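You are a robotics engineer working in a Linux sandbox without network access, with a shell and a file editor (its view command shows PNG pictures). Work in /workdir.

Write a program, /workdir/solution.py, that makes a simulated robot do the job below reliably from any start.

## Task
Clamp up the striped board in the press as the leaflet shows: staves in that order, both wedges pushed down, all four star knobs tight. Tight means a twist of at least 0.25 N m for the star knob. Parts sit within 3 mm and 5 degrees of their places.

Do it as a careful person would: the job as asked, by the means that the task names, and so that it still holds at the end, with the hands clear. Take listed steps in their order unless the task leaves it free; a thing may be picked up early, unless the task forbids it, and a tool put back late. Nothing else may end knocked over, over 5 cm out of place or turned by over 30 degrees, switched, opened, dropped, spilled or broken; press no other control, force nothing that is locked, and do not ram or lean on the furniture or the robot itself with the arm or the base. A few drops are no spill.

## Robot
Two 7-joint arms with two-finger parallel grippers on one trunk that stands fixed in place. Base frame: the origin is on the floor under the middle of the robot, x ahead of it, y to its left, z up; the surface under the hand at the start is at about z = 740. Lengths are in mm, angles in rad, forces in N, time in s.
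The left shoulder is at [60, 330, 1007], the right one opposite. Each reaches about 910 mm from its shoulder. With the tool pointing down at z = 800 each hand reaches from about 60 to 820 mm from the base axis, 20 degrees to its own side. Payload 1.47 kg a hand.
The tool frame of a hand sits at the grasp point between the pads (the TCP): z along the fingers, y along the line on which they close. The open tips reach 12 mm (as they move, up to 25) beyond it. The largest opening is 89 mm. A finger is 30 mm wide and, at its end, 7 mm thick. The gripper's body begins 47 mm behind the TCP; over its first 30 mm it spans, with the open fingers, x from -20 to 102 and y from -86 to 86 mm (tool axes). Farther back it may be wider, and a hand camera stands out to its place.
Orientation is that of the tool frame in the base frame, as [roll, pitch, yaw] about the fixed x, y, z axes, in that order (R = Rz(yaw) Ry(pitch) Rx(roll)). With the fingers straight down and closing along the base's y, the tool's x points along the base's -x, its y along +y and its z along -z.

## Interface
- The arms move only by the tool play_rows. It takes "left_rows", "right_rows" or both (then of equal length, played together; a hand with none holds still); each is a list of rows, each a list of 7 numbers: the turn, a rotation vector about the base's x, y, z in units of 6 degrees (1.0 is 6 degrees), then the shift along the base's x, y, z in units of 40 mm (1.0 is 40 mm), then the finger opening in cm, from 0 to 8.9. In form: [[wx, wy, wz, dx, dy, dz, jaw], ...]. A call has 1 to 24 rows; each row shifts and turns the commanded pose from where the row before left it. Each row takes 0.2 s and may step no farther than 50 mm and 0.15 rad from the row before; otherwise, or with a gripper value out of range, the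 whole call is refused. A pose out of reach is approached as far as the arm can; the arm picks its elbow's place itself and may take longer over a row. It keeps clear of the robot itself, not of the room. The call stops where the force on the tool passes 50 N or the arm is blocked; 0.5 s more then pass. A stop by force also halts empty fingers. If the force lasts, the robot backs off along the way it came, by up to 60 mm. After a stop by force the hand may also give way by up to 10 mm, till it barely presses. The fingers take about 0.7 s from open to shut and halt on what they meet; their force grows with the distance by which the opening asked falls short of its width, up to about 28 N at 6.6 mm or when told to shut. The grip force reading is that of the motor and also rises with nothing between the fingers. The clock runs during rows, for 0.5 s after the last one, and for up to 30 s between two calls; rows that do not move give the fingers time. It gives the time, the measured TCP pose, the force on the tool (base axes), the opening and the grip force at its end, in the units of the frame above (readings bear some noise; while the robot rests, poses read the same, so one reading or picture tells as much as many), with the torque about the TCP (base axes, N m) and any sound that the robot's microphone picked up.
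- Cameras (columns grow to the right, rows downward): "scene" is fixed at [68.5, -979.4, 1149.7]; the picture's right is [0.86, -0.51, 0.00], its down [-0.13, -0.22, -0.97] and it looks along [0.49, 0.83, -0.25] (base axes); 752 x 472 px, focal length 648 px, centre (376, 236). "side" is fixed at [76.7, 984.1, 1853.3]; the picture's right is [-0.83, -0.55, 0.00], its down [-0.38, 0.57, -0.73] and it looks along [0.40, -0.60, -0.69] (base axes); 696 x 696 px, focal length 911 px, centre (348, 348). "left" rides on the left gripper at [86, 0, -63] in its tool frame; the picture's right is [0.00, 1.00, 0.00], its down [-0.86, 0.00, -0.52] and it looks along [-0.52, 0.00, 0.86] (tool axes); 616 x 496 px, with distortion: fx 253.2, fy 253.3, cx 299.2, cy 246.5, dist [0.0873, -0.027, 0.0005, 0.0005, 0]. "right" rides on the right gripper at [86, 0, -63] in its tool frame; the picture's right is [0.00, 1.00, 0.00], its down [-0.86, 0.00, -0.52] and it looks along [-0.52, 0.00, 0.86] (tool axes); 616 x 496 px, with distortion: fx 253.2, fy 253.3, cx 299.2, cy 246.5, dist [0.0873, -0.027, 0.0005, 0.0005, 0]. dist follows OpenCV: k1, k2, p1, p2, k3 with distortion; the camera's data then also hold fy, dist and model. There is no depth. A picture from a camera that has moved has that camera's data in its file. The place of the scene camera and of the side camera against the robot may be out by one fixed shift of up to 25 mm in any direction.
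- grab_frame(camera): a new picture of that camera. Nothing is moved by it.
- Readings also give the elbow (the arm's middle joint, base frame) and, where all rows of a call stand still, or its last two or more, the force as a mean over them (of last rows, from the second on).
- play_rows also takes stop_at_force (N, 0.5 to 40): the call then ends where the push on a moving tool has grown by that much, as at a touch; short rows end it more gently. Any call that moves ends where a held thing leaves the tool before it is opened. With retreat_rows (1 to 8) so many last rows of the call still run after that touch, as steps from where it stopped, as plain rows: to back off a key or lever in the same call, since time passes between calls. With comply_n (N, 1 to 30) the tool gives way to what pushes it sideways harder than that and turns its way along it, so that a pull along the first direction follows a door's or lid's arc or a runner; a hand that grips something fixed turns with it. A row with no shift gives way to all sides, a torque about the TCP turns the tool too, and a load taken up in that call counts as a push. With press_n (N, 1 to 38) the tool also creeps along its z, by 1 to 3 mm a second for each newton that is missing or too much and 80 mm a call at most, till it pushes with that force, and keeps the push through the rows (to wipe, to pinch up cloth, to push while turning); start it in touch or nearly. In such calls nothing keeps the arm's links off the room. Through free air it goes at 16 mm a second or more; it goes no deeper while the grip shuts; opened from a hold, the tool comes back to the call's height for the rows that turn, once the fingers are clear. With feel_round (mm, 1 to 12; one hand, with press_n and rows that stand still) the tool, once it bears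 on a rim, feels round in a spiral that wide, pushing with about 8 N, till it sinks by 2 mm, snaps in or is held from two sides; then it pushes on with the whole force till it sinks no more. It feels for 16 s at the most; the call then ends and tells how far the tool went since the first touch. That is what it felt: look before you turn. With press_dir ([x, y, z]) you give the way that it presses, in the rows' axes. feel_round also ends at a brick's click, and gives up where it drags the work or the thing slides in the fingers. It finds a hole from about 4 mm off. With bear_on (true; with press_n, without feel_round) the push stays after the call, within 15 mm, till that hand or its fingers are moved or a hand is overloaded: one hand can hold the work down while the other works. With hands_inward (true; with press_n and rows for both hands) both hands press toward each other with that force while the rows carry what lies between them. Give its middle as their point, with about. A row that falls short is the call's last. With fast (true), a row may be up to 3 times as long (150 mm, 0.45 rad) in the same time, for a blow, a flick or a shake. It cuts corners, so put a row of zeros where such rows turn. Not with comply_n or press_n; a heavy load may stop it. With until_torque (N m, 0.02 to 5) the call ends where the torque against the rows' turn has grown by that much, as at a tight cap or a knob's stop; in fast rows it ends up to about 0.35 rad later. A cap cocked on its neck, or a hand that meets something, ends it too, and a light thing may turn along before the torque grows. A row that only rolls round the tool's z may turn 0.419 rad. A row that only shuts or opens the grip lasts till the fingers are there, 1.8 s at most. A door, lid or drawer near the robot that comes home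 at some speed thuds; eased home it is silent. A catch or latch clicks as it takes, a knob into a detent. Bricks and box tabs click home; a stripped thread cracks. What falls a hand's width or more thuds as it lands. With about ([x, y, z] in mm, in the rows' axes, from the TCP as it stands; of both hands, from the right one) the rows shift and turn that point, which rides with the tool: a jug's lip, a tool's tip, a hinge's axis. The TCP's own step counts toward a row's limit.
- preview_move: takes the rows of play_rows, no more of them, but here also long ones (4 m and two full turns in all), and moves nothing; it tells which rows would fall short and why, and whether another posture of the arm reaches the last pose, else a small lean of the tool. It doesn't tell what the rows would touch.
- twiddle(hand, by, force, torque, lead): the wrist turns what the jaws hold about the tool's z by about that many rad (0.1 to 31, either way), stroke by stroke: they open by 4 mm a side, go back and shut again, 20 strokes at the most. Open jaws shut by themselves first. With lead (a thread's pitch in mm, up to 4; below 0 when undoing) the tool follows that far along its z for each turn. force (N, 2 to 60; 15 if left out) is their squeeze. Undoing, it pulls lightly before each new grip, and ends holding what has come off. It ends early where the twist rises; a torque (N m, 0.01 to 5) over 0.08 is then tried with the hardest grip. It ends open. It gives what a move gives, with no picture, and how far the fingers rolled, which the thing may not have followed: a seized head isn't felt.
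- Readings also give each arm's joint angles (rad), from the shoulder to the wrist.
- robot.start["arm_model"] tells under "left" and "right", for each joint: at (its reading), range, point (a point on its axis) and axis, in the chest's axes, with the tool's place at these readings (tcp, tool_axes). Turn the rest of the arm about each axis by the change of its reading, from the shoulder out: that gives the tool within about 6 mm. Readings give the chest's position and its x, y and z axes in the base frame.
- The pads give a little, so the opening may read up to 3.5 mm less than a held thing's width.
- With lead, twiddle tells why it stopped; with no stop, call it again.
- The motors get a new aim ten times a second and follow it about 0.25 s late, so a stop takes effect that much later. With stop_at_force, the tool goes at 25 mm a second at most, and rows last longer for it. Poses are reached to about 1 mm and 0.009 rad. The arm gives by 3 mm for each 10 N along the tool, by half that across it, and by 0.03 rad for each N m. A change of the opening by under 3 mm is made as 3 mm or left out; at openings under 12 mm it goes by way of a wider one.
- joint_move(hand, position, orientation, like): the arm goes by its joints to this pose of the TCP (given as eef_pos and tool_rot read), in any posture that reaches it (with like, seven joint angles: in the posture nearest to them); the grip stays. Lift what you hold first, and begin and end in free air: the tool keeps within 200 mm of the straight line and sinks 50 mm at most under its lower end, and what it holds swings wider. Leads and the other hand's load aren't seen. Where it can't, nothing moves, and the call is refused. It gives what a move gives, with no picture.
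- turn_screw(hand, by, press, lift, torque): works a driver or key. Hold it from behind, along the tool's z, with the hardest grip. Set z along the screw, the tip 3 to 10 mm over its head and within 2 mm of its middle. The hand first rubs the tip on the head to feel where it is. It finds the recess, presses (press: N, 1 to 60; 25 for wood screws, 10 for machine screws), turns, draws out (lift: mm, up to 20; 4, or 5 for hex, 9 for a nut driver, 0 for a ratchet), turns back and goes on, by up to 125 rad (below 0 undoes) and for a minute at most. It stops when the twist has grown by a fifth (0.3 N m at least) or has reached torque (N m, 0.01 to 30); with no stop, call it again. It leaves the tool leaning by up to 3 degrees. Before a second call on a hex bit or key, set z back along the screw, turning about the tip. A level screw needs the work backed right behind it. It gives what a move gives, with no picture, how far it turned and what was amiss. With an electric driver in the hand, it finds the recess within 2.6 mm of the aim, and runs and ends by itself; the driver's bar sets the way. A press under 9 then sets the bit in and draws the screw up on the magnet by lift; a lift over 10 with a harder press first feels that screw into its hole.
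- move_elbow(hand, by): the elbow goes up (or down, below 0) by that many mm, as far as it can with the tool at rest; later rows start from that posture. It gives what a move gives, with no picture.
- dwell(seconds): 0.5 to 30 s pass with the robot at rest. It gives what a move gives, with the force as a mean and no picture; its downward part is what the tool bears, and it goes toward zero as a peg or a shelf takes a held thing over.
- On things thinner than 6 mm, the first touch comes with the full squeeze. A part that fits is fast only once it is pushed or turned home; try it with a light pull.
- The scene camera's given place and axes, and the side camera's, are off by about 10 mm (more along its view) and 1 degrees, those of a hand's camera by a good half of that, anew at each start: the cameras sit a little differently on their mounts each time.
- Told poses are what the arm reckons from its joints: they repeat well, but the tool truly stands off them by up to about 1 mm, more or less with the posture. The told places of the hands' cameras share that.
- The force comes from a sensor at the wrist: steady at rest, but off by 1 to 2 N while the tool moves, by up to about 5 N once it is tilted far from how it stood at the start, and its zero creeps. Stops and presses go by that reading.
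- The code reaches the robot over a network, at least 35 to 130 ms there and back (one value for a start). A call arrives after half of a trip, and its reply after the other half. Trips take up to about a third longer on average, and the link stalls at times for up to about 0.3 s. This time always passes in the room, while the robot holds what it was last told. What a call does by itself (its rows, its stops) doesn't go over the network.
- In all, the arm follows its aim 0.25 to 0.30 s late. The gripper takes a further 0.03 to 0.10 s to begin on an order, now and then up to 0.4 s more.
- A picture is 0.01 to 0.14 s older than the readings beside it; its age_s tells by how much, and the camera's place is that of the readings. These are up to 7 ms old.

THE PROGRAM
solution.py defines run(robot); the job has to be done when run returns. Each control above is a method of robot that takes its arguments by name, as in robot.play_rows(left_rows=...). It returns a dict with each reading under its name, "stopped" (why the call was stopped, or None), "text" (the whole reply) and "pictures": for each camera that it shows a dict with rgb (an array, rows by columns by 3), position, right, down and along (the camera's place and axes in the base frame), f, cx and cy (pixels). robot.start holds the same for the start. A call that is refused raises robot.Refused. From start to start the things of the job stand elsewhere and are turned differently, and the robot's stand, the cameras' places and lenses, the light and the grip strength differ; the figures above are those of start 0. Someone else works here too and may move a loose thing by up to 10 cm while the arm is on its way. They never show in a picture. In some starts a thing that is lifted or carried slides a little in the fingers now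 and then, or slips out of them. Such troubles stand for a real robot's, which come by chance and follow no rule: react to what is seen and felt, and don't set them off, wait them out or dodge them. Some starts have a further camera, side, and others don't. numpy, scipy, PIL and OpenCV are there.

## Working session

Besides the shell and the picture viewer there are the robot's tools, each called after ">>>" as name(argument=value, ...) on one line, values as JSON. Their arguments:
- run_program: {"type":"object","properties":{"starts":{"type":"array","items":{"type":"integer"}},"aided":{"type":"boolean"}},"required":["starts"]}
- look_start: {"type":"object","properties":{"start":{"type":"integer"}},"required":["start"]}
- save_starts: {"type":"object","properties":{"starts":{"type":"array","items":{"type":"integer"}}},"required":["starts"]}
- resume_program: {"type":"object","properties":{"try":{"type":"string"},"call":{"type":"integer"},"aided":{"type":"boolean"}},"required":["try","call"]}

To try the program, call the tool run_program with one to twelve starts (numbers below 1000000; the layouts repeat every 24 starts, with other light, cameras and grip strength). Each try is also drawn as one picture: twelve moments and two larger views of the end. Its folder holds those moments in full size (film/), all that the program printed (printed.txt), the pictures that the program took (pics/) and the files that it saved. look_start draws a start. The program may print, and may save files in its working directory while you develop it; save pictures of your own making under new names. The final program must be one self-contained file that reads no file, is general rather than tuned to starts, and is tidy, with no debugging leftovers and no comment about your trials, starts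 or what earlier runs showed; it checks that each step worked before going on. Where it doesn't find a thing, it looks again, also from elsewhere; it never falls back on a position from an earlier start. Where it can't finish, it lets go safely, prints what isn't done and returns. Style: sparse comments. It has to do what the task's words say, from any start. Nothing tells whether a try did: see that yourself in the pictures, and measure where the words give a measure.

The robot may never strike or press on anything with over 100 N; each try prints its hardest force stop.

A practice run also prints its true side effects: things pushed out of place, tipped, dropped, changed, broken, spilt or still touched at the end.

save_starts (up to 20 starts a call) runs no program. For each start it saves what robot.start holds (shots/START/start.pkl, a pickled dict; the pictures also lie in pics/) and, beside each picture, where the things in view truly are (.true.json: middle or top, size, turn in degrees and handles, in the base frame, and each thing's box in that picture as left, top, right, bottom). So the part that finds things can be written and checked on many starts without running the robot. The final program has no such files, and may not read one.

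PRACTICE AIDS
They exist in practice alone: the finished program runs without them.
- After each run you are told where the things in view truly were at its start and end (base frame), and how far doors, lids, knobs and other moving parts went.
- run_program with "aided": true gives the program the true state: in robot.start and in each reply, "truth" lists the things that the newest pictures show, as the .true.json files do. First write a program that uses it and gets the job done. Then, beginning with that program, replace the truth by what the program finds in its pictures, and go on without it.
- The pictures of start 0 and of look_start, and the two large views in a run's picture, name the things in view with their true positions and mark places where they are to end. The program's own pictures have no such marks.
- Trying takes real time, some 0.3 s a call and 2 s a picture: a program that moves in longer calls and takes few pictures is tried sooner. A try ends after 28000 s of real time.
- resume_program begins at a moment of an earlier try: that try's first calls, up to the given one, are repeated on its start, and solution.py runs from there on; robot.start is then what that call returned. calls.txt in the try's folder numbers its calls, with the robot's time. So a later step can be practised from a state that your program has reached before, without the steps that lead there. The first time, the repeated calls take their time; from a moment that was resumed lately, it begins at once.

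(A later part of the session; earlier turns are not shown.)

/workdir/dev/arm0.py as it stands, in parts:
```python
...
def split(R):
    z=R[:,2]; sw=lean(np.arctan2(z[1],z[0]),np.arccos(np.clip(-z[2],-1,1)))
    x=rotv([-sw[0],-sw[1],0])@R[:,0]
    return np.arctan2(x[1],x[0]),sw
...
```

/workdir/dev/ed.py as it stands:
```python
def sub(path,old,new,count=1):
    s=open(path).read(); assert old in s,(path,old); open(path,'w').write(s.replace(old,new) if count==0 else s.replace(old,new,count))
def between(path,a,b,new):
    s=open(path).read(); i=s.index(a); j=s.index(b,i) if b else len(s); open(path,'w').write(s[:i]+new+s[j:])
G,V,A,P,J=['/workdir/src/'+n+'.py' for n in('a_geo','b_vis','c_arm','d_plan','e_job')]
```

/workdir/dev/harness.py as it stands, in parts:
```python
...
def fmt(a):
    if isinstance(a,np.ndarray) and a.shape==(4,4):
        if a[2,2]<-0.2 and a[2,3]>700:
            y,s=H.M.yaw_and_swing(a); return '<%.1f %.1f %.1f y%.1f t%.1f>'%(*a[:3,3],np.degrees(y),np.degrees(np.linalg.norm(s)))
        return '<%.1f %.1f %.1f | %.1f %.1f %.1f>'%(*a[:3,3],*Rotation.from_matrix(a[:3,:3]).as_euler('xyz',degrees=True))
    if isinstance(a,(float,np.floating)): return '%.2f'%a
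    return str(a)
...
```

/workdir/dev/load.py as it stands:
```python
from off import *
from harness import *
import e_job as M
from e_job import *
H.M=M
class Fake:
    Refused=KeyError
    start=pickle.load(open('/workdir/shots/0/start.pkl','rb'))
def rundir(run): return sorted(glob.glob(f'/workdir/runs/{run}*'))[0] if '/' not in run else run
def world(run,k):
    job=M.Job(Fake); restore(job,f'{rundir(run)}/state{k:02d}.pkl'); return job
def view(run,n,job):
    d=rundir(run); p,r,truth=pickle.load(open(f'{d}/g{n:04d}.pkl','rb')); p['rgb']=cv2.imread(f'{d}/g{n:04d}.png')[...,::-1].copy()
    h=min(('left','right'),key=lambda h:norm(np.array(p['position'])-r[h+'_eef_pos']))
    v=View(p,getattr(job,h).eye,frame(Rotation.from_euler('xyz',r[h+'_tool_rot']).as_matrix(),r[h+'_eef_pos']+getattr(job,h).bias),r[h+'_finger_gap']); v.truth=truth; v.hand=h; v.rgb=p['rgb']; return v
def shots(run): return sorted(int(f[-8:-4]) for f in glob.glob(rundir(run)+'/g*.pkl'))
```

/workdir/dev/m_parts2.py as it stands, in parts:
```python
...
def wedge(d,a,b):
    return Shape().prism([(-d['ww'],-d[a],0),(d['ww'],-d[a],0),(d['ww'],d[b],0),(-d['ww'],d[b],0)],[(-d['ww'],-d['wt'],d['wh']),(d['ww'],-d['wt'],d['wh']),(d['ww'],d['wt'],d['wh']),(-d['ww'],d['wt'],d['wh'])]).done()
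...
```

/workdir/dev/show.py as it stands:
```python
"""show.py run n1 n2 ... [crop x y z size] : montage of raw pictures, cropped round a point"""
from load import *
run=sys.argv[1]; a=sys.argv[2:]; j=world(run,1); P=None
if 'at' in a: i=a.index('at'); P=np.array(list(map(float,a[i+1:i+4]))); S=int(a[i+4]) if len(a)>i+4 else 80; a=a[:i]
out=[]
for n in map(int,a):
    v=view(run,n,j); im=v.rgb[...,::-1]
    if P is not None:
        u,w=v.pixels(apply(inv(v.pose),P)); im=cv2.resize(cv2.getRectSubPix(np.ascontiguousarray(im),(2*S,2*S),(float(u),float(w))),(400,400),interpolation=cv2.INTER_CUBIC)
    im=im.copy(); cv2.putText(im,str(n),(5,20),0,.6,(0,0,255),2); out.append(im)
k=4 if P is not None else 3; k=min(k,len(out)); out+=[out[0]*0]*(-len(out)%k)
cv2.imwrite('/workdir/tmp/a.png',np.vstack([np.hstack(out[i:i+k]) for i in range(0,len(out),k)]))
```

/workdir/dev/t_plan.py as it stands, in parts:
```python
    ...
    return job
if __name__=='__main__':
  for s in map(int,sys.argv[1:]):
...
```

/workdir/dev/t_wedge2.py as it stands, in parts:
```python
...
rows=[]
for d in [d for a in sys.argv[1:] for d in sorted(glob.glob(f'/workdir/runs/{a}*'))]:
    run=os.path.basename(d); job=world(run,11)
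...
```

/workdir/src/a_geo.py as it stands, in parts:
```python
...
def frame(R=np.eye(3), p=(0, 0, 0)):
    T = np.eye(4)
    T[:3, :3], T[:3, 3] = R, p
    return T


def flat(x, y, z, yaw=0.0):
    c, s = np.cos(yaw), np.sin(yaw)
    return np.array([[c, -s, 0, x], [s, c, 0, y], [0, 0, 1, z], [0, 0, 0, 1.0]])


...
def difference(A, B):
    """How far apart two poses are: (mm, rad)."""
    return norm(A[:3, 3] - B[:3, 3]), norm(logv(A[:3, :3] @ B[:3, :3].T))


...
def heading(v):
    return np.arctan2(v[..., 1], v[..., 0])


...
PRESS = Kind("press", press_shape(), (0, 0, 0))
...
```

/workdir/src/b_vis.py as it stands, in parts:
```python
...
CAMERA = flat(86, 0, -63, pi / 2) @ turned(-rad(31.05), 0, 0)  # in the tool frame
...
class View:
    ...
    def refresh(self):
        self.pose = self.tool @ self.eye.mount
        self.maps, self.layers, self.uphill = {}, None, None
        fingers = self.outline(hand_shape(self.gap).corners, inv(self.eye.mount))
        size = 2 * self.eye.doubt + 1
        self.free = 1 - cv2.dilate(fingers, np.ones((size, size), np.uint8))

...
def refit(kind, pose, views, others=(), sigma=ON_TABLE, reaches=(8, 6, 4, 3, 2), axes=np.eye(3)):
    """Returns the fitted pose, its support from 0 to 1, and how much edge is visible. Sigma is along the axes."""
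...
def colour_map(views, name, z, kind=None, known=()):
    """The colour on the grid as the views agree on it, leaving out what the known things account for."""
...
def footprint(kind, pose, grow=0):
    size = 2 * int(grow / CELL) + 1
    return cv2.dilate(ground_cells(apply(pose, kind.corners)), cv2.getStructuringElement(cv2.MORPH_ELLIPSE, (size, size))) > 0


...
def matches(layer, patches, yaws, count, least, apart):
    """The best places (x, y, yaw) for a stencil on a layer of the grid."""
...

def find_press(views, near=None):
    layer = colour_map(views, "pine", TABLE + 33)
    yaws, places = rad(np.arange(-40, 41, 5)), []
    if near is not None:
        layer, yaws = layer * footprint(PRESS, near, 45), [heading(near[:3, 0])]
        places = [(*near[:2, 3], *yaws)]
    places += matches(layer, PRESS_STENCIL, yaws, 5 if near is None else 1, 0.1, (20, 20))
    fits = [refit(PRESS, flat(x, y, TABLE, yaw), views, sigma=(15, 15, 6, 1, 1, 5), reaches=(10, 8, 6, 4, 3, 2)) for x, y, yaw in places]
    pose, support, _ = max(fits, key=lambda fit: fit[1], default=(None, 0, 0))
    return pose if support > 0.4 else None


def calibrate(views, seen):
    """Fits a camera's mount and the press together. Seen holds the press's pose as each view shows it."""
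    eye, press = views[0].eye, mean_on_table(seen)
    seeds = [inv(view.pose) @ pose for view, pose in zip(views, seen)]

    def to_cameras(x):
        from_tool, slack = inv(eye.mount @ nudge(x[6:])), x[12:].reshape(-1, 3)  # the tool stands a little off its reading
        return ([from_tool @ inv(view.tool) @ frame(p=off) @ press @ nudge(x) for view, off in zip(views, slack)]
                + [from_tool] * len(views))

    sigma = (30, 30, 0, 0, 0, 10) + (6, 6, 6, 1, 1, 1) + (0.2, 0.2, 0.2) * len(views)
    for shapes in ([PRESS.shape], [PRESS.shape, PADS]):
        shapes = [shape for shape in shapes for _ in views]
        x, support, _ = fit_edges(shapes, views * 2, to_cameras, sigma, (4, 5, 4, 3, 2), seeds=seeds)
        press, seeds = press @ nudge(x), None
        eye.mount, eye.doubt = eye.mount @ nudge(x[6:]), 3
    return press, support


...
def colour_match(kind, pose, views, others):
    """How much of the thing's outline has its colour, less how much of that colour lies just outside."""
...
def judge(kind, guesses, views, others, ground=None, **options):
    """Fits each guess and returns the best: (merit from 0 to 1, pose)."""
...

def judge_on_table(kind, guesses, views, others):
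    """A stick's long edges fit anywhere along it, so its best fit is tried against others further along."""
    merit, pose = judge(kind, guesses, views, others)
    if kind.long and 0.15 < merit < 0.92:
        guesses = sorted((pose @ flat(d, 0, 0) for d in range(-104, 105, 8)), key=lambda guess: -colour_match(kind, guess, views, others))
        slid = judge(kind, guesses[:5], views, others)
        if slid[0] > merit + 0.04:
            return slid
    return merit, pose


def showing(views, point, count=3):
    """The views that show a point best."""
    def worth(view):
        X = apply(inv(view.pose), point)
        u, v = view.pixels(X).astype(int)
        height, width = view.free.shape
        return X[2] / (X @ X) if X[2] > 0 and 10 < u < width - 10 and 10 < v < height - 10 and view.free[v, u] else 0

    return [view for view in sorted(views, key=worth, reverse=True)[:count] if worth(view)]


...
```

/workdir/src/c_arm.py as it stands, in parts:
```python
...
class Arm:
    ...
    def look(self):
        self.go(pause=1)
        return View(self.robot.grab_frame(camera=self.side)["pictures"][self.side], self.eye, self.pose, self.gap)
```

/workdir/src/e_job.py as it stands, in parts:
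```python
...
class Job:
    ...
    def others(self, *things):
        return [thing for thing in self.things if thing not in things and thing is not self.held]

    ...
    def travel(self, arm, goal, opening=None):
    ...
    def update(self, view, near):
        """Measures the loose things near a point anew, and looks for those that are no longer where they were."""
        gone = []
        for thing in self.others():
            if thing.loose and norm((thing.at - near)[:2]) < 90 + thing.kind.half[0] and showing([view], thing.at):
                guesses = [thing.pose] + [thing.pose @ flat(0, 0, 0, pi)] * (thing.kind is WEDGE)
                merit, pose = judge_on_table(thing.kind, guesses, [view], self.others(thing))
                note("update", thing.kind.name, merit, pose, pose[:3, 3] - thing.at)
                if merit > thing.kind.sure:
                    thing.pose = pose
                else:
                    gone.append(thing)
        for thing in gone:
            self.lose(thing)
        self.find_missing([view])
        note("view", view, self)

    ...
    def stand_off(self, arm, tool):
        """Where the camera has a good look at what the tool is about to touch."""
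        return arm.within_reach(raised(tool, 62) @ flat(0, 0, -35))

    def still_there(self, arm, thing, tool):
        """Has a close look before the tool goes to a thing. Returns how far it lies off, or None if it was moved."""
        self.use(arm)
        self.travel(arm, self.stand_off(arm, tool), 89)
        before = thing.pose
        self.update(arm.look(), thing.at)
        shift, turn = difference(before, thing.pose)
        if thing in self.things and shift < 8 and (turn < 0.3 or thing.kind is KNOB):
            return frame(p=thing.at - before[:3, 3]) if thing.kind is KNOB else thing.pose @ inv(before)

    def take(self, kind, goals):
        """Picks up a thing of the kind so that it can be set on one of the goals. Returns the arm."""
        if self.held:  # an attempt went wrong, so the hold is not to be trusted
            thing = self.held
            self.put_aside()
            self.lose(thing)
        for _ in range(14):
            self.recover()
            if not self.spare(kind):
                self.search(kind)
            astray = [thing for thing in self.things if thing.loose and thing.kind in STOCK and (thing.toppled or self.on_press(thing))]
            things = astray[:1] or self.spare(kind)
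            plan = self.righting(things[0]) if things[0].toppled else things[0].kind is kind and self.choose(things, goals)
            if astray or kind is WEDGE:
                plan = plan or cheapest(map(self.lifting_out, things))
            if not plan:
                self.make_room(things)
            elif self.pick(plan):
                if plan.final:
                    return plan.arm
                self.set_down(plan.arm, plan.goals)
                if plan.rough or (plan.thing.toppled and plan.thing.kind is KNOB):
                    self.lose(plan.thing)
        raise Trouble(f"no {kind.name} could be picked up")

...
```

```bash
cd /workdir; grep -h ' press <' runs/023*/log.txt runs/022*/log.txt | sed 's/  */ /g' | cut -c1-170 | head -50; grep -e ' hold ' -e 'local press' runs/023_start183/log.txt | sed 's/  */ /g' | cut -c1-150 | head -24
```

```text
 17 28.3 press <730.0 49.8 740.0 | 0.0 0.0 -0.0> 0.89 <-3.7 1.1 9.1 | -0.2 0.1 0.1>
 34 60.9 press <729.6 49.7 740.0 | 0.0 0.0 0.2> 0.89 <3.5 1.9 2.7 | -0.1 0.4 -0.3>
 17 29.2 press <729.2 149.8 740.0 | 0.0 0.0 0.3> 0.92 <-6.3 0.1 8.1 | -0.4 0.2 -0.1>
 34 61.4 press <730.7 150.0 740.0 | 0.0 0.0 -0.0> 0.91 <-0.8 -1.3 -7.0 | -0.4 -0.3 0.2>
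 16 27.1 press <730.4 149.9 740.0 | 0.0 0.0 0.0> 0.90 <3.8 0.8 -9.7 | 0.4 -0.3 0.1>
 33 59.3 press <730.1 150.0 740.0 | 0.0 0.0 0.0> 0.92 <-0.9 3.2 -6.8 | -0.3 -0.1 -0.1>
 17 27.4 press <729.9 50.0 740.0 | 0.0 0.0 0.1> 0.91 <-2.1 2.1 5.7 | 0.1 0.2 0.1>
 34 59.5 press <730.5 50.3 740.0 | 0.0 0.0 -0.0> 0.91 <-1.6 2.1 -0.4 | -0.2 -0.2 0.3>
 17 27.9 press <730.5 50.6 740.0 | 0.0 0.0 0.0> 0.92 <-2.9 -6.3 7.6 | -0.3 -0.4 0.5>
 35 62.4 press <730.4 50.1 740.0 | 0.0 0.0 0.1> 0.90 <6.3 -0.3 -0.5 | -0.2 0.6 0.3>
 17 28.4 press <730.6 0.0 740.0 | 0.0 0.0 0.0> 0.90 <-3.3 6.5 -5.6 | 0.3 0.3 -0.3>
 35 62.2 press <731.2 -0.6 740.0 | 0.0 0.0 -0.2> 0.93 <5.7 -2.5 -11.7 | -0.3 0.1 0.3>
 16 26.7 press <730.0 49.8 740.0 | 0.0 0.0 -0.0> 0.91 <-3.1 -0.3 3.5 | -0.4 -0.1 0.0>
 33 58.7 press <730.4 50.0 740.0 | 0.0 0.0 -0.0> 0.91 <0.6 -0.4 -7.8 | 0.6 -0.2 0.1>
 17 28.6 press <780.0 99.9 740.0 | 0.0 0.0 -0.0> 0.92 <-2.2 -1.9 -1.1 | 0.2 0.2 -0.1>
 34 62.1 press <781.5 99.3 740.0 | 0.0 0.0 -0.3> 0.91 <0.1 -2.7 -8.8 | -0.4 0.3 0.1>
 17 28.3 press <730.5 100.2 740.0 | 0.0 0.0 -0.0> 0.92 <0.8 0.8 -7.1 | -0.5 0.1 -0.1>
 34 61.6 press <731.2 101.5 740.0 | 0.0 0.0 0.2> 0.62 <2.3 -4.1 6.1 | -0.7 0.5 -0.1>
 17 29.2 press <730.7 48.3 740.0 | 0.0 0.0 -0.1> 0.88 <6.9 -0.1 -7.8 | -0.0 0.0 0.3>
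 34 62.1 press <729.7 50.2 740.0 | 0.0 0.0 0.2> 0.90 <-4.3 1.0 4.6 | -0.1 0.3 -0.1>
 17 29.3 press <730.5 150.6 740.0 | 0.0 0.0 0.2> 0.88 <-6.8 2.4 -0.6 | -0.4 -0.1 0.0>
 35 64.8 press <730.9 148.9 740.0 | 0.0 0.0 -0.0> 0.89 <-0.6 1.9 -7.8 | -0.0 -0.1 0.3>
 17 28.2 press <730.1 99.2 740.0 | 0.0 0.0 -0.0> 0.92 <-0.8 -1.2 1.5 | 0.5 -0.2 -0.4>
 35 62.1 press <730.6 99.0 740.0 | 0.0 0.0 -0.2> 0.91 <-3.1 -2.0 -1.5 | 0.1 0.5 0.5>
 16 26.9 press <730.7 50.0 740.0 | 0.0 0.0 -0.0> 0.91 <5.7 6.5 16.7 | 0.3 -0.0 -0.1>
 34 61.2 press <730.3 49.8 740.0 | 0.0 0.0 -0.1> 0.90 <5.7 -1.4 -4.5 | -0.6 0.5 0.4>
 19 34.3 press <731.1 150.8 740.0 | 0.0 0.0 0.5> 0.87 <-4.8 -2.8 2.1 | -0.4 0.0 -0.3>
 36 67.2 press <730.9 149.8 740.0 | 0.0 0.0 -0.1> 0.91 <4.6 6.2 8.9 | 0.1 -0.2 -0.3>
 16 27.1 press <730.2 49.7 740.0 | 0.0 0.0 0.3> 0.89 <0.6 1.8 -12.6 | -0.2 -0.1 -0.9>
 33 59.6 press <730.6 50.3 740.0 | 0.0 0.0 -0.2> 0.89 <-0.4 2.1 -11.1 | 0.2 0.3 -0.3>
 17 28.3 press <731.2 51.2 740.0 | 0.0 0.0 0.0> 0.93 <-2.4 -7.3 -8.3 | -0.5 0.1 0.1>
 34 60.2 press <730.6 49.9 740.0 | 0.0 0.0 -0.1> 0.87 <-3.7 -1.6 1.8 | -0.3 -0.1 0.0>
 17 27.6 press <730.6 99.8 740.0 | 0.0 0.0 -0.0> 0.92 <-2.1 4.7 -6.0 | -0.9 -0.1 0.5>
 35 60.4 press <730.8 100.0 740.0 | 0.0 0.0 -0.0> 0.90 <-2.1 -7.2 2.1 | -0.3 0.3 0.1>
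 16 27.6 press <730.4 51.3 740.0 | 0.0 0.0 0.2> 0.94 <2.0 -2.8 8.6 | -0.2 0.1 -0.2>
 33 60.2 press <730.8 50.0 740.0 | 0.0 0.0 -0.1> 0.90 <-1.9 -3.1 8.1 | -0.2 0.0 0.0>
 16 27.4 press <730.0 100.5 740.0 | 0.0 0.0 0.1> 0.91 <3.5 -0.1 -0.5 | -0.8 -0.1 0.4>
 34 61.3 press <731.0 100.3 740.0 | 0.0 0.0 -0.3> 0.88 <-1.5 -6.6 -14.9 | -0.0 0.1 0.2>
 17 28.4 press <730.8 49.8 740.0 | 0.0 0.0 0.0> 0.90 <0.9 2.7 0.7 | 0.2 0.1 0.4>
 34 61.0 press <730.8 49.9 740.0 | 0.0 0.0 -0.0> 0.87 <0.6 3.1 6.7 | -0.2 -0.1 0.0>
 17 27.8 press <730.2 150.2 740.0 | 0.0 0.0 0.0> 0.92 <-2.9 2.7 2.2 | -0.3 0.1 -0.1>
 34 59.6 press <730.8 149.8 740.0 | 0.0 0.0 -0.1> 0.89 <1.8 2.8 -2.6 | -0.2 0.3 0.0>
 17 28.8 press <729.4 101.1 740.0 | 0.0 0.0 0.7> 0.91 <6.4 4.0 -4.8 | -0.9 0.8 -0.4>
 34 61.2 press <730.4 100.3 740.0 | 0.0 0.0 -0.1> 0.94 <3.5 -2.8 -10.5 | -0.5 0.2 0.2>
 17 27.9 press <730.2 151.0 740.0 | 0.0 0.0 0.1> 0.92 <5.8 -0.8 -5.2 | 0.4 0.5 -0.4>
 35 60.4 press <731.2 149.4 740.0 | 0.0 0.0 -0.1> 0.92 <-2.0 -0.3 -3.3 | -0.0 0.6 -0.1>
 17 29.0 press <729.8 101.4 740.0 | 0.0 0.0 0.3> 0.87 <-10.6 3.4 -3.0 | 0.3 -0.3 -1.4>
 34 62.2 press <730.8 99.9 740.0 | 0.0 0.0 -0.1> 0.88 <1.3 3.1 -2.3 | -0.8 0.2 0.5>
 51 100.3 hold 0.81 <-0.0 -0.1 0.0 | 0.0 -0.0 -0.1> 0.84 <0.1 -0.1 -0.1 | 0.0 -0.4 -0.1> slid
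 51 100.3 local press 0.70 374.11 <0.1 -0.7 0.0 | 0.0 0.0 -0.1>
 81 141.9 hold 0.80 <0.4 -0.1 0.0 | -0.0 -0.0 0.1> 0.85 <0.4 -0.1 0.8 | 0.0 0.2 0.2> slid
 81 141.9 local press 0.70 395.85 <0.0 -0.1 0.0 | 0.0 0.0 -0.1>
 146 235.7 hold 0.89 <0.3 0.1 0.0 | -0.0 -0.0 0.1> 0.89 <0.3 0.1 0.3 | -0.0 -0.0 0.1> 
 146 235.7 local press 0.70 451.82 <-0.4 -0.6 0.0 | 0.0 0.0 -0.1>
 173 287.9 hold 0.84 <0.3 -0.0 0.0 | 0.0 -0.0 -0.0> 0.88 <0.4 0.0 1.0 | 0.0 -0.4 0.0> slid
 173 287.9 local press 0.74 124.64 <-0.3 -0.4 0.0 | 0.0 0.0 -0.1>
 201 343.1 hold 0.93 <0.1 0.0 0.0 | 0.0 0.0 -0.1> 0.95 <0.1 0.0 0.7 | -0.0 -0.1 -0.1> 
 201 343.1 local press 0.69 390.42 <-1.0 -0.2 0.0 | 0.0 0.0 -0.1>
 235 388.9 hold 0.80 <0.4 -0.0 0.0 | -0.0 0.0 0.2> 0.82 <0.5 0.1 1.2 | -0.0 -0.5 0.2> 
 235 388.9 local press 0.76 345.28 <-0.5 -0.6 0.0 | 0.0 0.0 -0.2>
 265 431.4 hold 0.82 <0.1 0.0 0.0 | -0.0 0.0 0.0> 0.83 <0.4 0.0 0.4 | 0.0 0.1 0.0> 
 265 431.4 local press 0.89 271.04 <0.1 -0.1 0.0 | 0.0 0.0 -0.1>
 319 510.0 hold 0.43 <1.0 0.0 0.0 | 0.0 -0.0 -0.0> 0.52 <-0.1 0.0 -1.4 | -0.0 -0.5 -0.0> 
 319 510.0 local press 0.34 256.96 <-0.1 0.6 0.0 | 0.0 0.0 0.0>
 392 624.0 hold 0.74 <0.2 -0.0 -1.3 | 0.0 0.0 -0.0> 0.80 <0.5 -3.4 -3.6 | -0.6 -0.0 -0.2> 
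 392 624.0 local press 0.78 193.21 <0.3 0.1 0.0 | 0.0 0.0 -0.1>
 424 673.5 hold 0.65 <-0.1 1.7 -0.0 | 0.0 0.0 0.0> 0.84 <0.2 3.8 7.8 | -0.7 0.0 -0.0> slid
 424 673.5 local press 0.60 400.15 <0.0 -0.6 0.0 | 0.0 0.0 -0.2>
 428 677.5 hold 0.84 <0.1 -0.0 0.0 | -0.0 -0.0 0.0> 0.84 <0.0 0.1 0.3 | -0.0 0.0 0.0> 
 428 677.5 local press 0.65 409.72 <-0.7 0.2 0.0 | 0.0 0.0 -0.1>
 452 713.7 hold 0.00 <0.0 -0.0 0.0 | 0.0 0.0 -0.0> 0.61 <-2.6 0.2 -2.7 | 0.0 -2.4 0.0> slid
 452 713.7 local press 0.50 203.06 <0.2 0.1 0.0 | 0.0 0.0 -0.1>
```

```bash
cd /workdir/dev; cat > t_cal.py <<'EOF'
"""replays sight_press on the saved pictures"""
from load import *
import b_vis
def replay(run):
    job=world(run,0) if os.path.exists(rundir(run)+'/state00.pkl') else M.Job(Fake)
    job=M.Job(Fake); L=[l.split() for l in open(rundir(run)+'/log.txt')]
    ends=[int(w[0]) for w in L if w[2]=='press' and w[3][0]=='<'][:2]; a=0; near=None; out=[]
    for b in ends:
        views=[view(run,n,job) for n in shots(run) if a<n<=b]; a=b
        press=find_press(views[:3],near)
        if press is None: press=find_press(views[:-2],near)
        seen={v:p for v in views[2:] if (p:=find_press([v],press)) is not None}
        yield views,press,seen
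        near=press
if __name__=='__main__':
  for run in sys.argv[1:]:
    for views,press,seen in replay(run):
        print(run,len(views),fmt(press))
        for v,p in seen.items(): print('  ',fmt(p),refit(PRESS,p,[v],sigma=(1,1,1,.1,.1,.1),reaches=(2,))[1:])
        pose,s=calibrate(list(seen),list(seen.values())); print(fmt(pose),s,fmt(inv(CAMERA)@views[0].eye.mount))
        print('  ',[round(refit(PRESS,pose,[v.refresh() or v],sigma=(.1,.1,.1,.01,.01,.01),reaches=(2,))[1],2) for v in seen])
EOF
grep -n 'def fmt\|def note\|def show' harness.py off.py; timeout 200 python t_cal.py 023_start183; timeout 100 python show.py 023_start183 $(ls ../runs/023_start183/g00[23]*.png | sed 's/.*g0*//;s/.png//' | head -5)
```

```text
harness.py:6:def fmt(a):
harness.py:13:def note(tag,*a):Traceback (most recent call last):
  File "/workdir/dev/t_cal.py", line 17, in <module>
    for views,press,seen in replay(run):
                            ~~~~~~^^^^^
  File "/workdir/dev/t_cal.py", line 7, in replay
    ends=[int(w[0]) for w in L if w[2]=='press' and w[3][0]=='<'][:2]; a=0; near=None; out=[]
                                  ~^^^
IndexError: list index out of range
Traceback (most recent call last):
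  File "/workdir/dev/show.py", line 11, in <module>
    k=4 if P is not None else 3; k=min(k,len(out)); out+=[out[0]*0]*(-len(out)%k)
                                                          ~~~^^^
IndexError: list index out of range
```

```bash
cd /workdir/dev; sed -i "s/L=\[l.split() for l in open(rundir(run)+'\/log.txt')\]/L=[l.split() for l in open(rundir(run)+'\/log.txt') if len(l.split())>3]/" t_cal.py; ls ../runs/023_start183/ | head -20; ls ../runs/023_start183/pics | head; cat harness.py; cat main_dev.py
```

```text
calls.txt
film
film.png
g0005.pkl
g0005.png
g0008.pkl
g0008.png
g0011.pkl
g0011.png
g0014.pkl
g0014.png
g0017.pkl
g0017.png
g0022.pkl
g0022.png
g0025.pkl
g0025.png
g0028.pkl
g0028.png
g0031.pkl
000_left.json
000_left.png
000_right.json
000_right.png
000_scene.json
000_scene.png
000_side.json
000_side.png
006_left.json
006_left.png
import sys,os,glob,pickle,builtins,time,json,traceback,cv2,numpy as np
from scipy.spatial.transform import Rotation
import warnings; warnings.filterwarnings('ignore',message='Gimbal')
np.set_printoptions(precision=1,suppress=True,linewidth=220)
class H: drop=None; job=None; limit=1e9; J=False; f=None; t=0; n=0; truth={}; nview=0; M=None
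def fmt(a):
    if isinstance(a,np.ndarray) and a.shape==(4,4):
        if a[2,2]<-0.2 and a[2,3]>700:
            y,s=H.M.yaw_and_swing(a); return '<%.1f %.1f %.1f y%.1f t%.1f>'%(*a[:3,3],np.degrees(y),np.degrees(np.linalg.norm(s)))
        return '<%.1f %.1f %.1f | %.1f %.1f %.1f>'%(*a[:3,3],*Rotation.from_matrix(a[:3,:3]).as_euler('xyz',degrees=True))
    if isinstance(a,(float,np.floating)): return '%.2f'%a
    return str(a)
def note(tag,*a):
    if H.f is None: return
    if tag=='view':
        v,job=a; im=cv2.resize(v.image.clip(0,255).astype(np.uint8)[...,::-1],None,fx=1.5,fy=1.5,interpolation=cv2.INTER_CUBIC)
        for t in job.things:
            X,uv,_,_=H.M.edge_points(t.kind.shape,v,np.linalg.inv(v.pose)@t.pose,[o for o in job.things if o is not t])
            for p in uv: cv2.circle(im,(int(((p[0]+.5)*1.5-.5)*16),int(((p[1]+.5)*1.5-.5)*16)),12,(255,0,255),-1,cv2.LINE_AA,4)
        cv2.imwrite('v%04d.jpg'%H.n,im); a=('v%04d.jpg'%H.n,)
    print('%4d %6.1f'%(H.n,H.t),tag,*map(fmt,a),file=H.f,flush=True)
builtins.note=note
class Proxy:
    def __init__(s,r): s.r=r; s.start=r.start; s.Refused=r.Refused
    def __getattr__(s,name):
        def call(**kw):
            if H.n>H.limit: raise RuntimeError('step too long')
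            key=[k for k in kw if 'rows' in k]
            if H.drop is not None and name=='play_rows' and H.job.held and len(kw[key[0]])>=6 and 'stop_at_force' not in kw:
                rows=kw[key[0]]; k=int(H.drop*len(rows)); H.drop=None
                k=min(k,22); rows=[r[:6]+[8.9 if i>=k else r[6]] for i,r in enumerate((rows+[[0]*7]*2)[:k+2])]
                note('FORCED DROP',k); s.r.play_rows(**{key[0]:rows}); H.n+=1
                r=dict(call(**{key[0]:[[0]*7]})); r['stopped']='held thing left the tool'; return r
            r=getattr(s.r,name)(**kw); H.n+=1; H.t=r.get('time_s',H.t)
            for t in r.get('truth') or []: pass
            if name=='grab_frame':
                H.truth=r.get('truth') or []; print('%4d %6.1f   . grab'%(H.n,H.t),kw['camera'],file=H.f,flush=True)
                p=r['pictures'][kw['camera']]; pickle.dump(({k:v for k,v in p.items() if k!='rgb'},H.last,H.truth),open('g%04d.pkl'%H.n,'wb')); cv2.imwrite('g%04d.png'%H.n,p['rgb'][...,::-1])
            else:
                H.last={k:v for k,v in r.items() if k not in('pictures','text','truth')}
                h='left' if 'left_rows' in kw or kw.get('hand')=='left' else 'right'; T=np.eye(4); T[:3,:3]=Rotation.from_euler('xyz',r[h+'_tool_rot']).as_matrix(); T[:3,3]=r[h+'_eef_pos']
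                extra=[l for l in r['text'].split('\n') if any(w in l for w in('sound','heard','short','microphone'))]
                print('%4d %6.1f   .'%(H.n,H.t),h[0],len(kw.get(h+'_rows',[])),fmt(T),'F',np.array(r[h+'_contact_force']),'T %.2f %.2f %.2f'%tuple(r[h+'_wrist_torque']),'g',r[h+'_finger_gap'],'J'+','.join('%.1f'%q for q in r[h+'_joint angles']) if H.J else '',{k:v for k,v in kw.items() if 'rows' not in k} or '',r['stopped'] or '',*extra,file=H.f,flush=True)
            return r
        return call
def save(job,k):
    names={t.kind:t.kind.name for t in job.things}
    pickle.dump(dict(things=[(t.kind.name,t.pose,t.loose) for t in job.things],table=job.table,packed=job.packed,knobs={s:job.things.index(t) for s,t in job.knobs.items()},eyes=[vars(a.eye) for a in (job.left,job.right)],aims=[(a.aim,a.opening) for a in (job.left,job.right)],bias=[a.bias for a in (job.left,job.right)],active=job.active and job.active.side,n=H.n,k=k),open('state%02d.pkl'%k,'wb'))
def restore(job,path):
    M=H.M; s=pickle.load(open(path,'rb')); K={k.name:k for k in [*M.STOCK,M.HOLDER,M.PRESS,M.LEAFLET]}
    for n,p,l in s['things']: job.things.append(M.Thing(K[n],p)); job.things[-1].loose=l
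    job.press=job.things[0]; job.table=s['table']; job.packed=s['packed']; job.knobs={k:job.things[i] for k,i in s.get('knobs',{}).items()}; H.n=s['n']
    for a,e,(aim,o) in zip(job.arms,s['eyes'],s['aims']): vars(a.eye).update(e); a.aim=aim; a.opening=o
    for a,b in zip(job.arms,s.get('bias',[])): a.bias=b
    job.active={'left':job.left,'right':job.right}.get(s['active']); return s['k']
def start(robot,M):
    H.M=M; H.f=open('log.txt','w'); return Proxy(robot)
import sys; sys.path[:0]=['/workdir/src','/workdir/dev']
from harness import *
import e_job as M
RESUME=None; LAST=99; SKIP=(); DROP=0; SEED=0; H.J=False
def run(robot):
    global N; N=int(os.getcwd().split('start')[-1])
    job=H.job=M.Job(start(robot,M)); k0=restore(job,RESUME) if RESUME else 0
    rng=np.random.default_rng(int(abs(robot.start['left_eef_pos'][0]*10+robot.start['right_eef_pos'][1]*100))+SEED)
    for k,(name,step) in enumerate(job.steps()):
        drop,where=rng.random(),min(rng.random()*1.3,1)
        if k<k0 or k>LAST or any(s in name for s in SKIP): continue
        if k: save(job,k)
        H.limit=H.n+450; H.drop=where if (drop<DROP if not callable(DROP) else DROP(k,name)) else None
        for attempt in range(7):
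            note('STEP',k,name)
            try: step(); break
            except (M.Trouble,robot.Refused) as e:
                note('TROUBLE',str(e)); print(k,str(e)[:50],end='; ')
            except Exception: note('EXC',traceback.format_exc()); print('failed in',k,name); return
        else: return
    note('DONE'); print('done')
```

```bash
cd /workdir/dev; timeout 200 python t_cal.py 023_start183; timeout 100 python show.py 023_start183 22 25 28 31 34
```

```text
023_start183 5 <733.9 101.7 733.3 | 0.0 -0.6 0.0>
   <733.8 101.7 733.4 | 0.1 -0.6 0.0> (0.9373141111354181, 372.7202853024453)
   <732.2 99.3 732.9 | -0.4 -0.4 -0.2> (0.8808802942421856, 463.65455681645136)
   <729.3 100.9 732.8 | 0.6 -0.2 -0.1> (0.8929767505406019, 466.7175768303433)
<730.5 100.2 740.0 | 0.0 0.0 -0.0> 0.9150071226515087 <0.8 0.8 -7.1 | -0.5 0.1 -0.1>
   [0.94, 0.91, 0.89]
023_start183 5 <732.7 104.4 750.9 | -0.1 -0.2 -0.3>
   <732.7 104.6 749.9 | 0.2 -0.0 -0.3> (0.9654760794291416, 256.84887537748654)
   <734.2 101.0 741.2 | 1.2 0.4 -0.6> (0.5629850174949784, 461.7075885624291)
   <731.1 104.6 740.9 | 0.8 -1.9 0.1> (0.48370413851394206, 476.2742915634643)
<731.2 101.5 740.0 | 0.0 0.0 0.2> 0.6195400003722439 <2.3 -4.0 6.2 | -0.7 0.5 -0.1>
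   [0.93, 0.52, 0.62]
```

View /workdir/tmp/a.png

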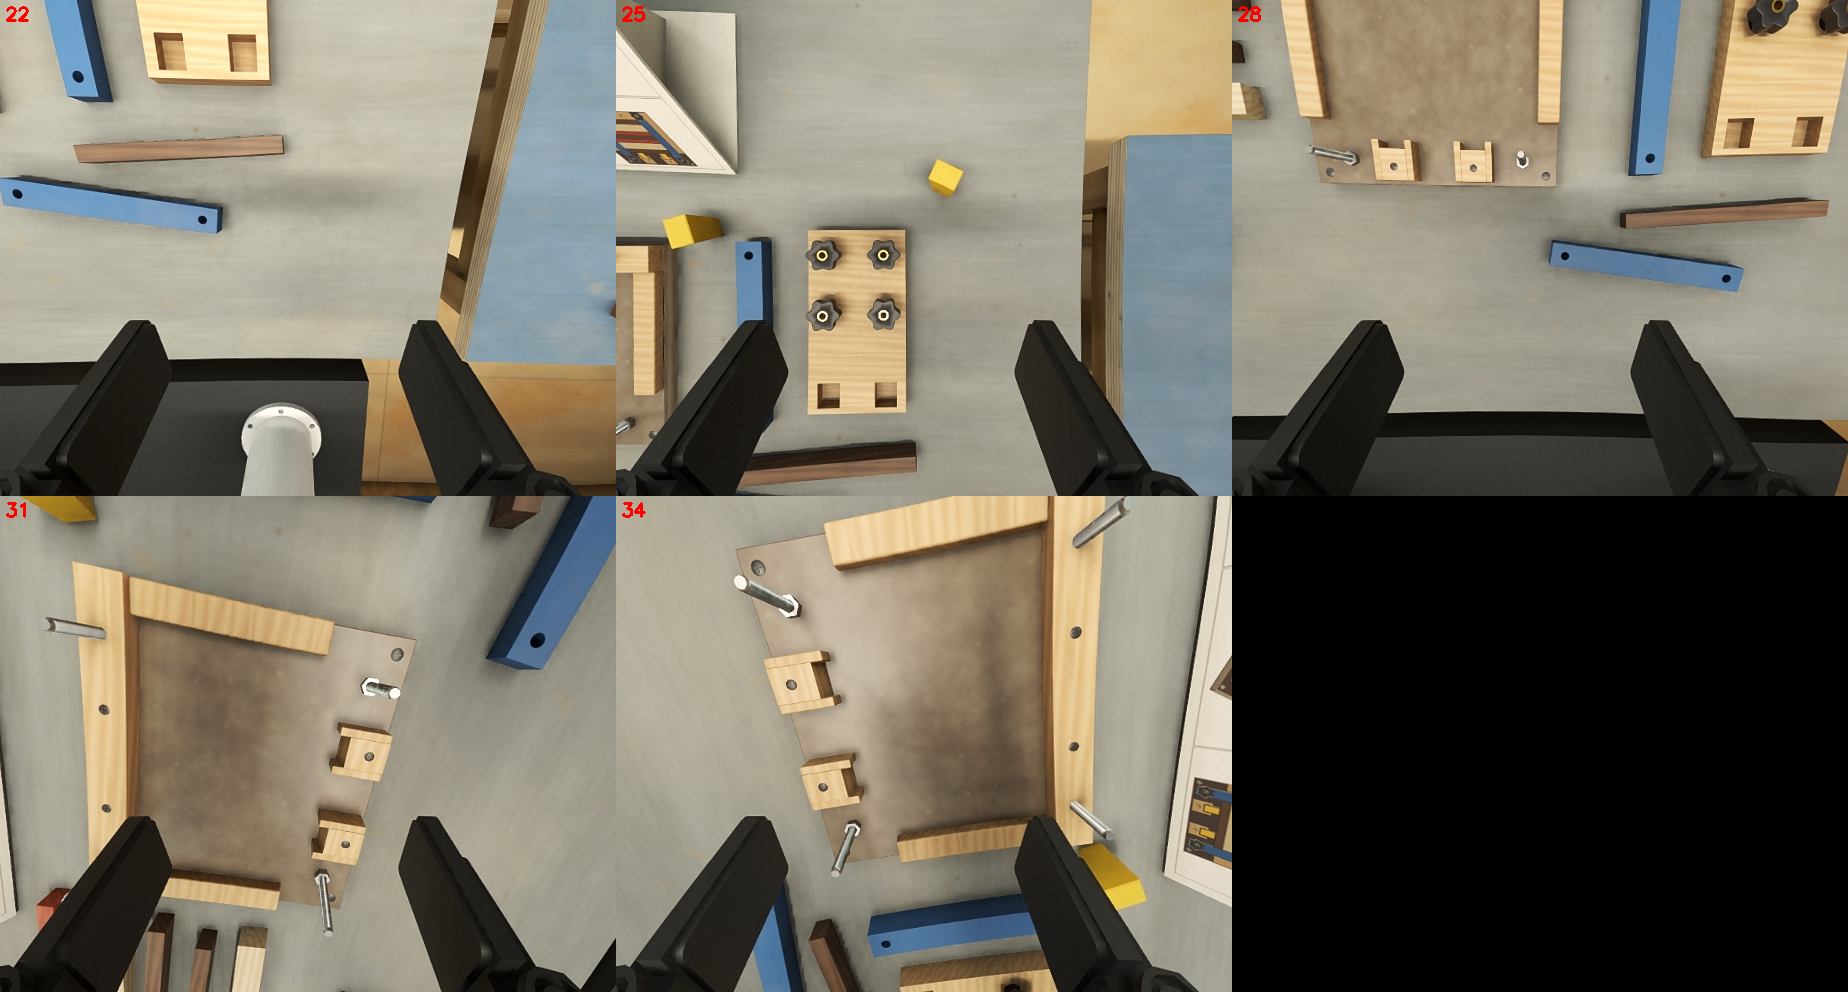

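```bash
cd /workdir/dev; cat > e19.py <<'EOF'
from ed import *
between(V,"def find_press(","def calibrate(",'''def find_press(views, near=None):
    layer = colour_map(views, "pine", TABLE + 33)
    yaws, places = rad(np.arange(-40, 41, 5)), []
    if near is not None:
        layer, yaws = layer * footprint(PRESS, near, 45), [heading(near[:3, 0])]
        places = [(*near[:2, 3], *yaws)]
    places += matches(layer, PRESS_STENCIL, yaws, 5 if near is None else 1, 0.1, (20, 20))
    best, support = None, 0.4
    for rise in (0, 10, -10, 20, -20):  # a camera that is off along its view sees the press too high or too low
        for x, y, yaw in places if support < 0.85 else ():
            pose, fit, _ = refit(PRESS, flat(x, y, TABLE + rise, yaw), views, sigma=(15, 15, 6, 1, 1, 5), reaches=(10, 8, 6, 4, 3, 2))
            if fit > support:
                best, support = pose, fit
    return best


''')
between(V,"def judge_on_table(","def showing(",'''def judge_on_table(kind, guesses, views, others):
    """The long edges of a stick or a wedge fit anywhere along it, so the best fit is tried against others further along."""
    merit, pose = judge(kind, guesses, views, others)
    rivals = []
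    if kind is WEDGE and merit > 0.15:
        rivals = [([pose @ flat(d, 0, 0, yaw) for d in (-8, 0, 8)], margin) for yaw, margin in ((0, 0), (pi, 0.06))]
    elif kind.long and 0.15 < merit < 0.92:
        along = sorted((pose @ flat(d, 0, 0) for d in range(-104, 105, 8)), key=lambda guess: -colour_match(kind, guess, views, others))
        rivals = [(along[:5], 0.04)]
    for guesses, margin in rivals:
        rival = judge(kind, guesses, views, others)
        if rival[0] > merit + margin:
            merit, pose = rival
    return merit, pose


''')
sub(J,'''                guesses = [thing.pose] + [thing.pose @ flat(0, 0, 0, pi)] * (thing.kind is WEDGE)
                merit, pose = judge_on_table(thing.kind, guesses, [view], self.others(thing))
''','''                merit, pose = judge_on_table(thing.kind, [thing.pose], [view], self.others(thing))
''')
between(J,"    def still_there(","    def take(",'''    def aside(self, arm, wedge, tool):
        """Only from one side does it show which way a wedge faces."""
        across = wedge.pose[:3, 1] * (1, 1, 0)
        return self.stand_off(arm, frame(p=110 * across * np.sign((arm.shoulder - wedge.at) @ across)) @ tool)

    def still_there(self, arm, thing, tool):
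        """Has a close look before the tool goes to a thing. Returns how far it lies off, or None if it was moved."""
        self.use(arm)
        before, stands = thing.pose, [self.stand_off(arm, tool)]
        if thing.kind is WEDGE and not thing.toppled:
            stands.insert(0, self.aside(arm, thing, tool))
        for stand in stands:
            self.travel(arm, stand, 89)
            self.update(arm.look(), thing.at)
            shift, turn = difference(before, thing.pose)
            if thing not in self.things or shift > 8 or (turn > 0.3 and thing.kind is not KNOB):
                return None
        return frame(p=thing.at - before[:3, 3]) if thing.kind is KNOB else thing.pose @ inv(before)

''')
EOF
python e19.py; cat > t_cal2.py <<'EOF'
from t_cal import *
for d in [d for a in sys.argv[1:] for d in sorted(glob.glob(f'/workdir/runs/{a}*'))]:
    run=os.path.basename(d); out=[]
    if not os.path.exists(d+'/g0005.pkl') and not os.path.exists(d+'/g0004.pkl') and not os.path.exists(d+'/g0006.pkl'): continue
    try:
      for views,press,seen in replay(run):
        t=time.time(); pose,s=calibrate(list(seen),list(seen.values())); out.append('%d %.2f %s %s'%(len(seen),s,pose[:2,3],(inv(CAMERA)@views[0].eye.mount)[:3,3]))
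    except Exception as e: out.append(repr(e))
    print(run,*out,flush=True)
EOF
(timeout 570 python t_cal2.py 023 019 > ../tmp/c1.txt &  timeout 570 python t_cal2.py 022 017 016 > ../tmp/c2.txt; wait); cat ../tmp/c1.txt ../tmp/c2.txt | sed 's/  */ /g'
```

```text
023_start169 3 0.89 [730. 49.9] [-3.8 1.1 9.1] 3 0.89 [729.6 49.7] [3.5 1.9 2.7]
023_start171 3 0.92 [729.2 149.8] [-6.3 0.1 8.1] 3 0.91 [730.7 150. ] [-0.8 -1.3 -7. ]
023_start173 3 0.90 [730.4 149.9] [ 3.8 0.8 -9.7] 3 0.92 [730.1 150. ] [-0.9 3.2 -6.8]
023_start174 3 0.91 [729.9 50. ] [-2.1 2.1 5.7] 3 0.91 [730.5 50.3] [-1.6 2.1 -0.4]
023_start175 3 0.92 [730.5 50.6] [-2.9 -6.3 7.6] 3 0.90 [730.4 50.1] [ 6.3 -0.3 -0.5]
023_start178 3 0.90 [730.6 0. ] [-3.3 6.5 -5.6] 3 0.93 [731.2 -0.6] [ 5.7 -2.5 -11.7]
023_start181 3 0.91 [730. 49.8] [-3.1 -0.3 3.5] 3 0.90 [730.4 50. ] [ 0.6 -0.4 -7.8]
023_start182 3 0.92 [780. 99.9] [-2.2 -1.9 -1.1] 3 0.91 [781.5 99.3] [ 0.1 -2.7 -8.8]
023_start183 3 0.91 [730.5 100.2] [ 0.8 0.8 -7.1] 3 0.67 [735.9 94.7] [ 2.8 -0.3 9.8]
023_start185 3 0.88 [730.7 48.3] [ 6.9 -0.1 -7.8] 3 0.90 [729.6 50.2] [-4.3 1. 4.6]
023_start187 3 0.88 [730.5 150.6] [-6.8 2.4 -0.6] 3 0.89 [730.9 148.9] [-0.6 1.9 -7.8]
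023_start191 3 0.92 [730.1 99.2] [-0.8 -1.2 1.5] 3 0.91 [730.6 99. ] [-3. -2. -1.5]
019_start121 3 0.89 [730.2 50.6] [4.3 0.6 4.1] 3 0.90 [730.8 49.6] [-0.3 0.5 12.1]
019_start123 3 0.91 [729.9 149.8] [-4.4 1.4 -5.2] 4 0.89 [730.6 149.8] [ 2.5 1.4 -2.1]
019_start129 3 0.90 [729.5 52. ] [2. 3. 5.8] 4 0.92 [730.6 50. ] [-1.8 0.2 -8.3]
019_start130 3 0.92 [729.9 -0.1] [4.4 3.4 6.7] 3 0.90 [729.5 1.1] [6.6 1.6 0.3]
019_start132 3 0.91 [730.8 0.2] [-3.2 1.5 5.8] 3 0.91 [730.1 -0.1] [ 1.6 4.9 -1.9]
019_start133 3 0.95 [730.2 50.7] [ 0.1 3.7 -0.5] 3 0.91 [730.1 49.5] [-0.2 -0.2 -8.4]
019_start134 3 0.92 [779.5 103.2] [1.5 3.7 1.2] 3 0.86 [780.8 100.1] [ 4.6 -3.5 4.2]
019_start135 3 0.79 [729.4 96. ] [ 1.3 -6.7 7.4] 3 0.83 [729.8 100.1] [-5.2 3. -1.4]
019_start136 3 0.93 [730.3 49.5] [-0.9 0.7 -9.8] 9 0.69 [730.2 49.5] [-0.8 0.6 -9.8]
019_start137 3 0.92 [730.4 49.8] [3.9 1.4 4.2] 3 0.90 [729.9 49. ] [ 3.8 -0.8 -1.2]
019_start138 3 0.85 [729.7 101.1] [-6.2 3.5 6.6] 3 0.90 [730.3 100. ] [ 1.1 0.2 -0.3]
019_start140 3 0.93 [730.1 99.7] [5.3 4.4 1. ] 3 0.89 [731.7 99. ] [-1.5 0.1 -3.1]
022_start146 3 0.51 [733.4 53.6] [ 1.2 10.9 12.7] 3 0.90 [730.3 49.8] [ 5.7 -1.4 -4.5]
022_start150 3 0.89 [730.2 49.7] [ 0.6 1.8 -12.6] 3 0.89 [730.6 50.3] [ -0.4 2.1 -11.1]
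022_start151 3 0.93 [731.2 51.2] [-2.4 -7.3 -8.3] 3 0.87 [730.6 49.9] [-3.7 -1.6 1.8]
022_start152 3 0.92 [730.6 99.8] [-2.1 4.7 -6. ] 3 0.90 [730.8 100. ] [-2.1 -7.2 2.1]
022_start157 3 0.94 [730.4 51.3] [ 2. -2.8 8.6] 3 0.90 [730.8 50. ] [-1.8 -3.1 8.1]
022_start159 3 0.91 [730. 100.5] [ 3.5 -0.1 -0.5] 3 0.88 [731. 100.3] [ -1.5 -6.6 -14.9]
022_start161 3 0.90 [730.8 49.8] [0.9 2.7 0.7] 3 0.87 [730.8 49.9] [0.6 3.1 6.7]
022_start163 3 0.92 [730.2 150.2] [-2.9 2.7 2.2] 3 0.89 [730.8 149.8] [ 1.8 2.8 -2.6]
022_start165 3 0.91 [729.4 101.1] [ 6.4 4. -4.8] 3 0.94 [730.4 100.3] [ 3.5 -2.8 -10.5]
022_start166 3 0.92 [730.2 151. ] [ 5.8 -0.8 -5.2] 3 0.92 [731.2 149.4] [-2. -0.3 -3.3]
022_start167 3 0.87 [729.8 101.3] [-10.6 3.4 -3. ] 3 0.88 [730.8 99.9] [ 1.3 3.1 -2.3]
017_start58 3 0.92 [731.8 0.2] [ 3. 7.5 -1.4] 3 0.89 [730.8 -1. ] [ 0.9 -0.3 0.7]
017_start60 3 0.93 [730.5 0.4] [-1.5 6.9 1.2] 3 0.86 [731. 0.4] [ 0.5 1.2 -1.5]
016_start48 8 0.63 [730.5 96.6] [1.1 3.4 3.1]
016_start51 7 0.61 [731.1 150.1] [-1.3 3.1 -1.8]
016_start58 8 0.59 [731.7 0.2] [ 2.9 7.5 -1.4]
016_start60 8 0.60 [730.3 -0.3] [-0.8 7.2 1.1]
016_start61 8 0.39 [728.6 48.9] [ 0.1 0.9 -13.3]
016_start63 8 0.44 [731.1 100.2] [0.1 4.7 1.5]
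016_start65 8 0.46 [730.9 48.4] [3.9 6.8 4. ]
```

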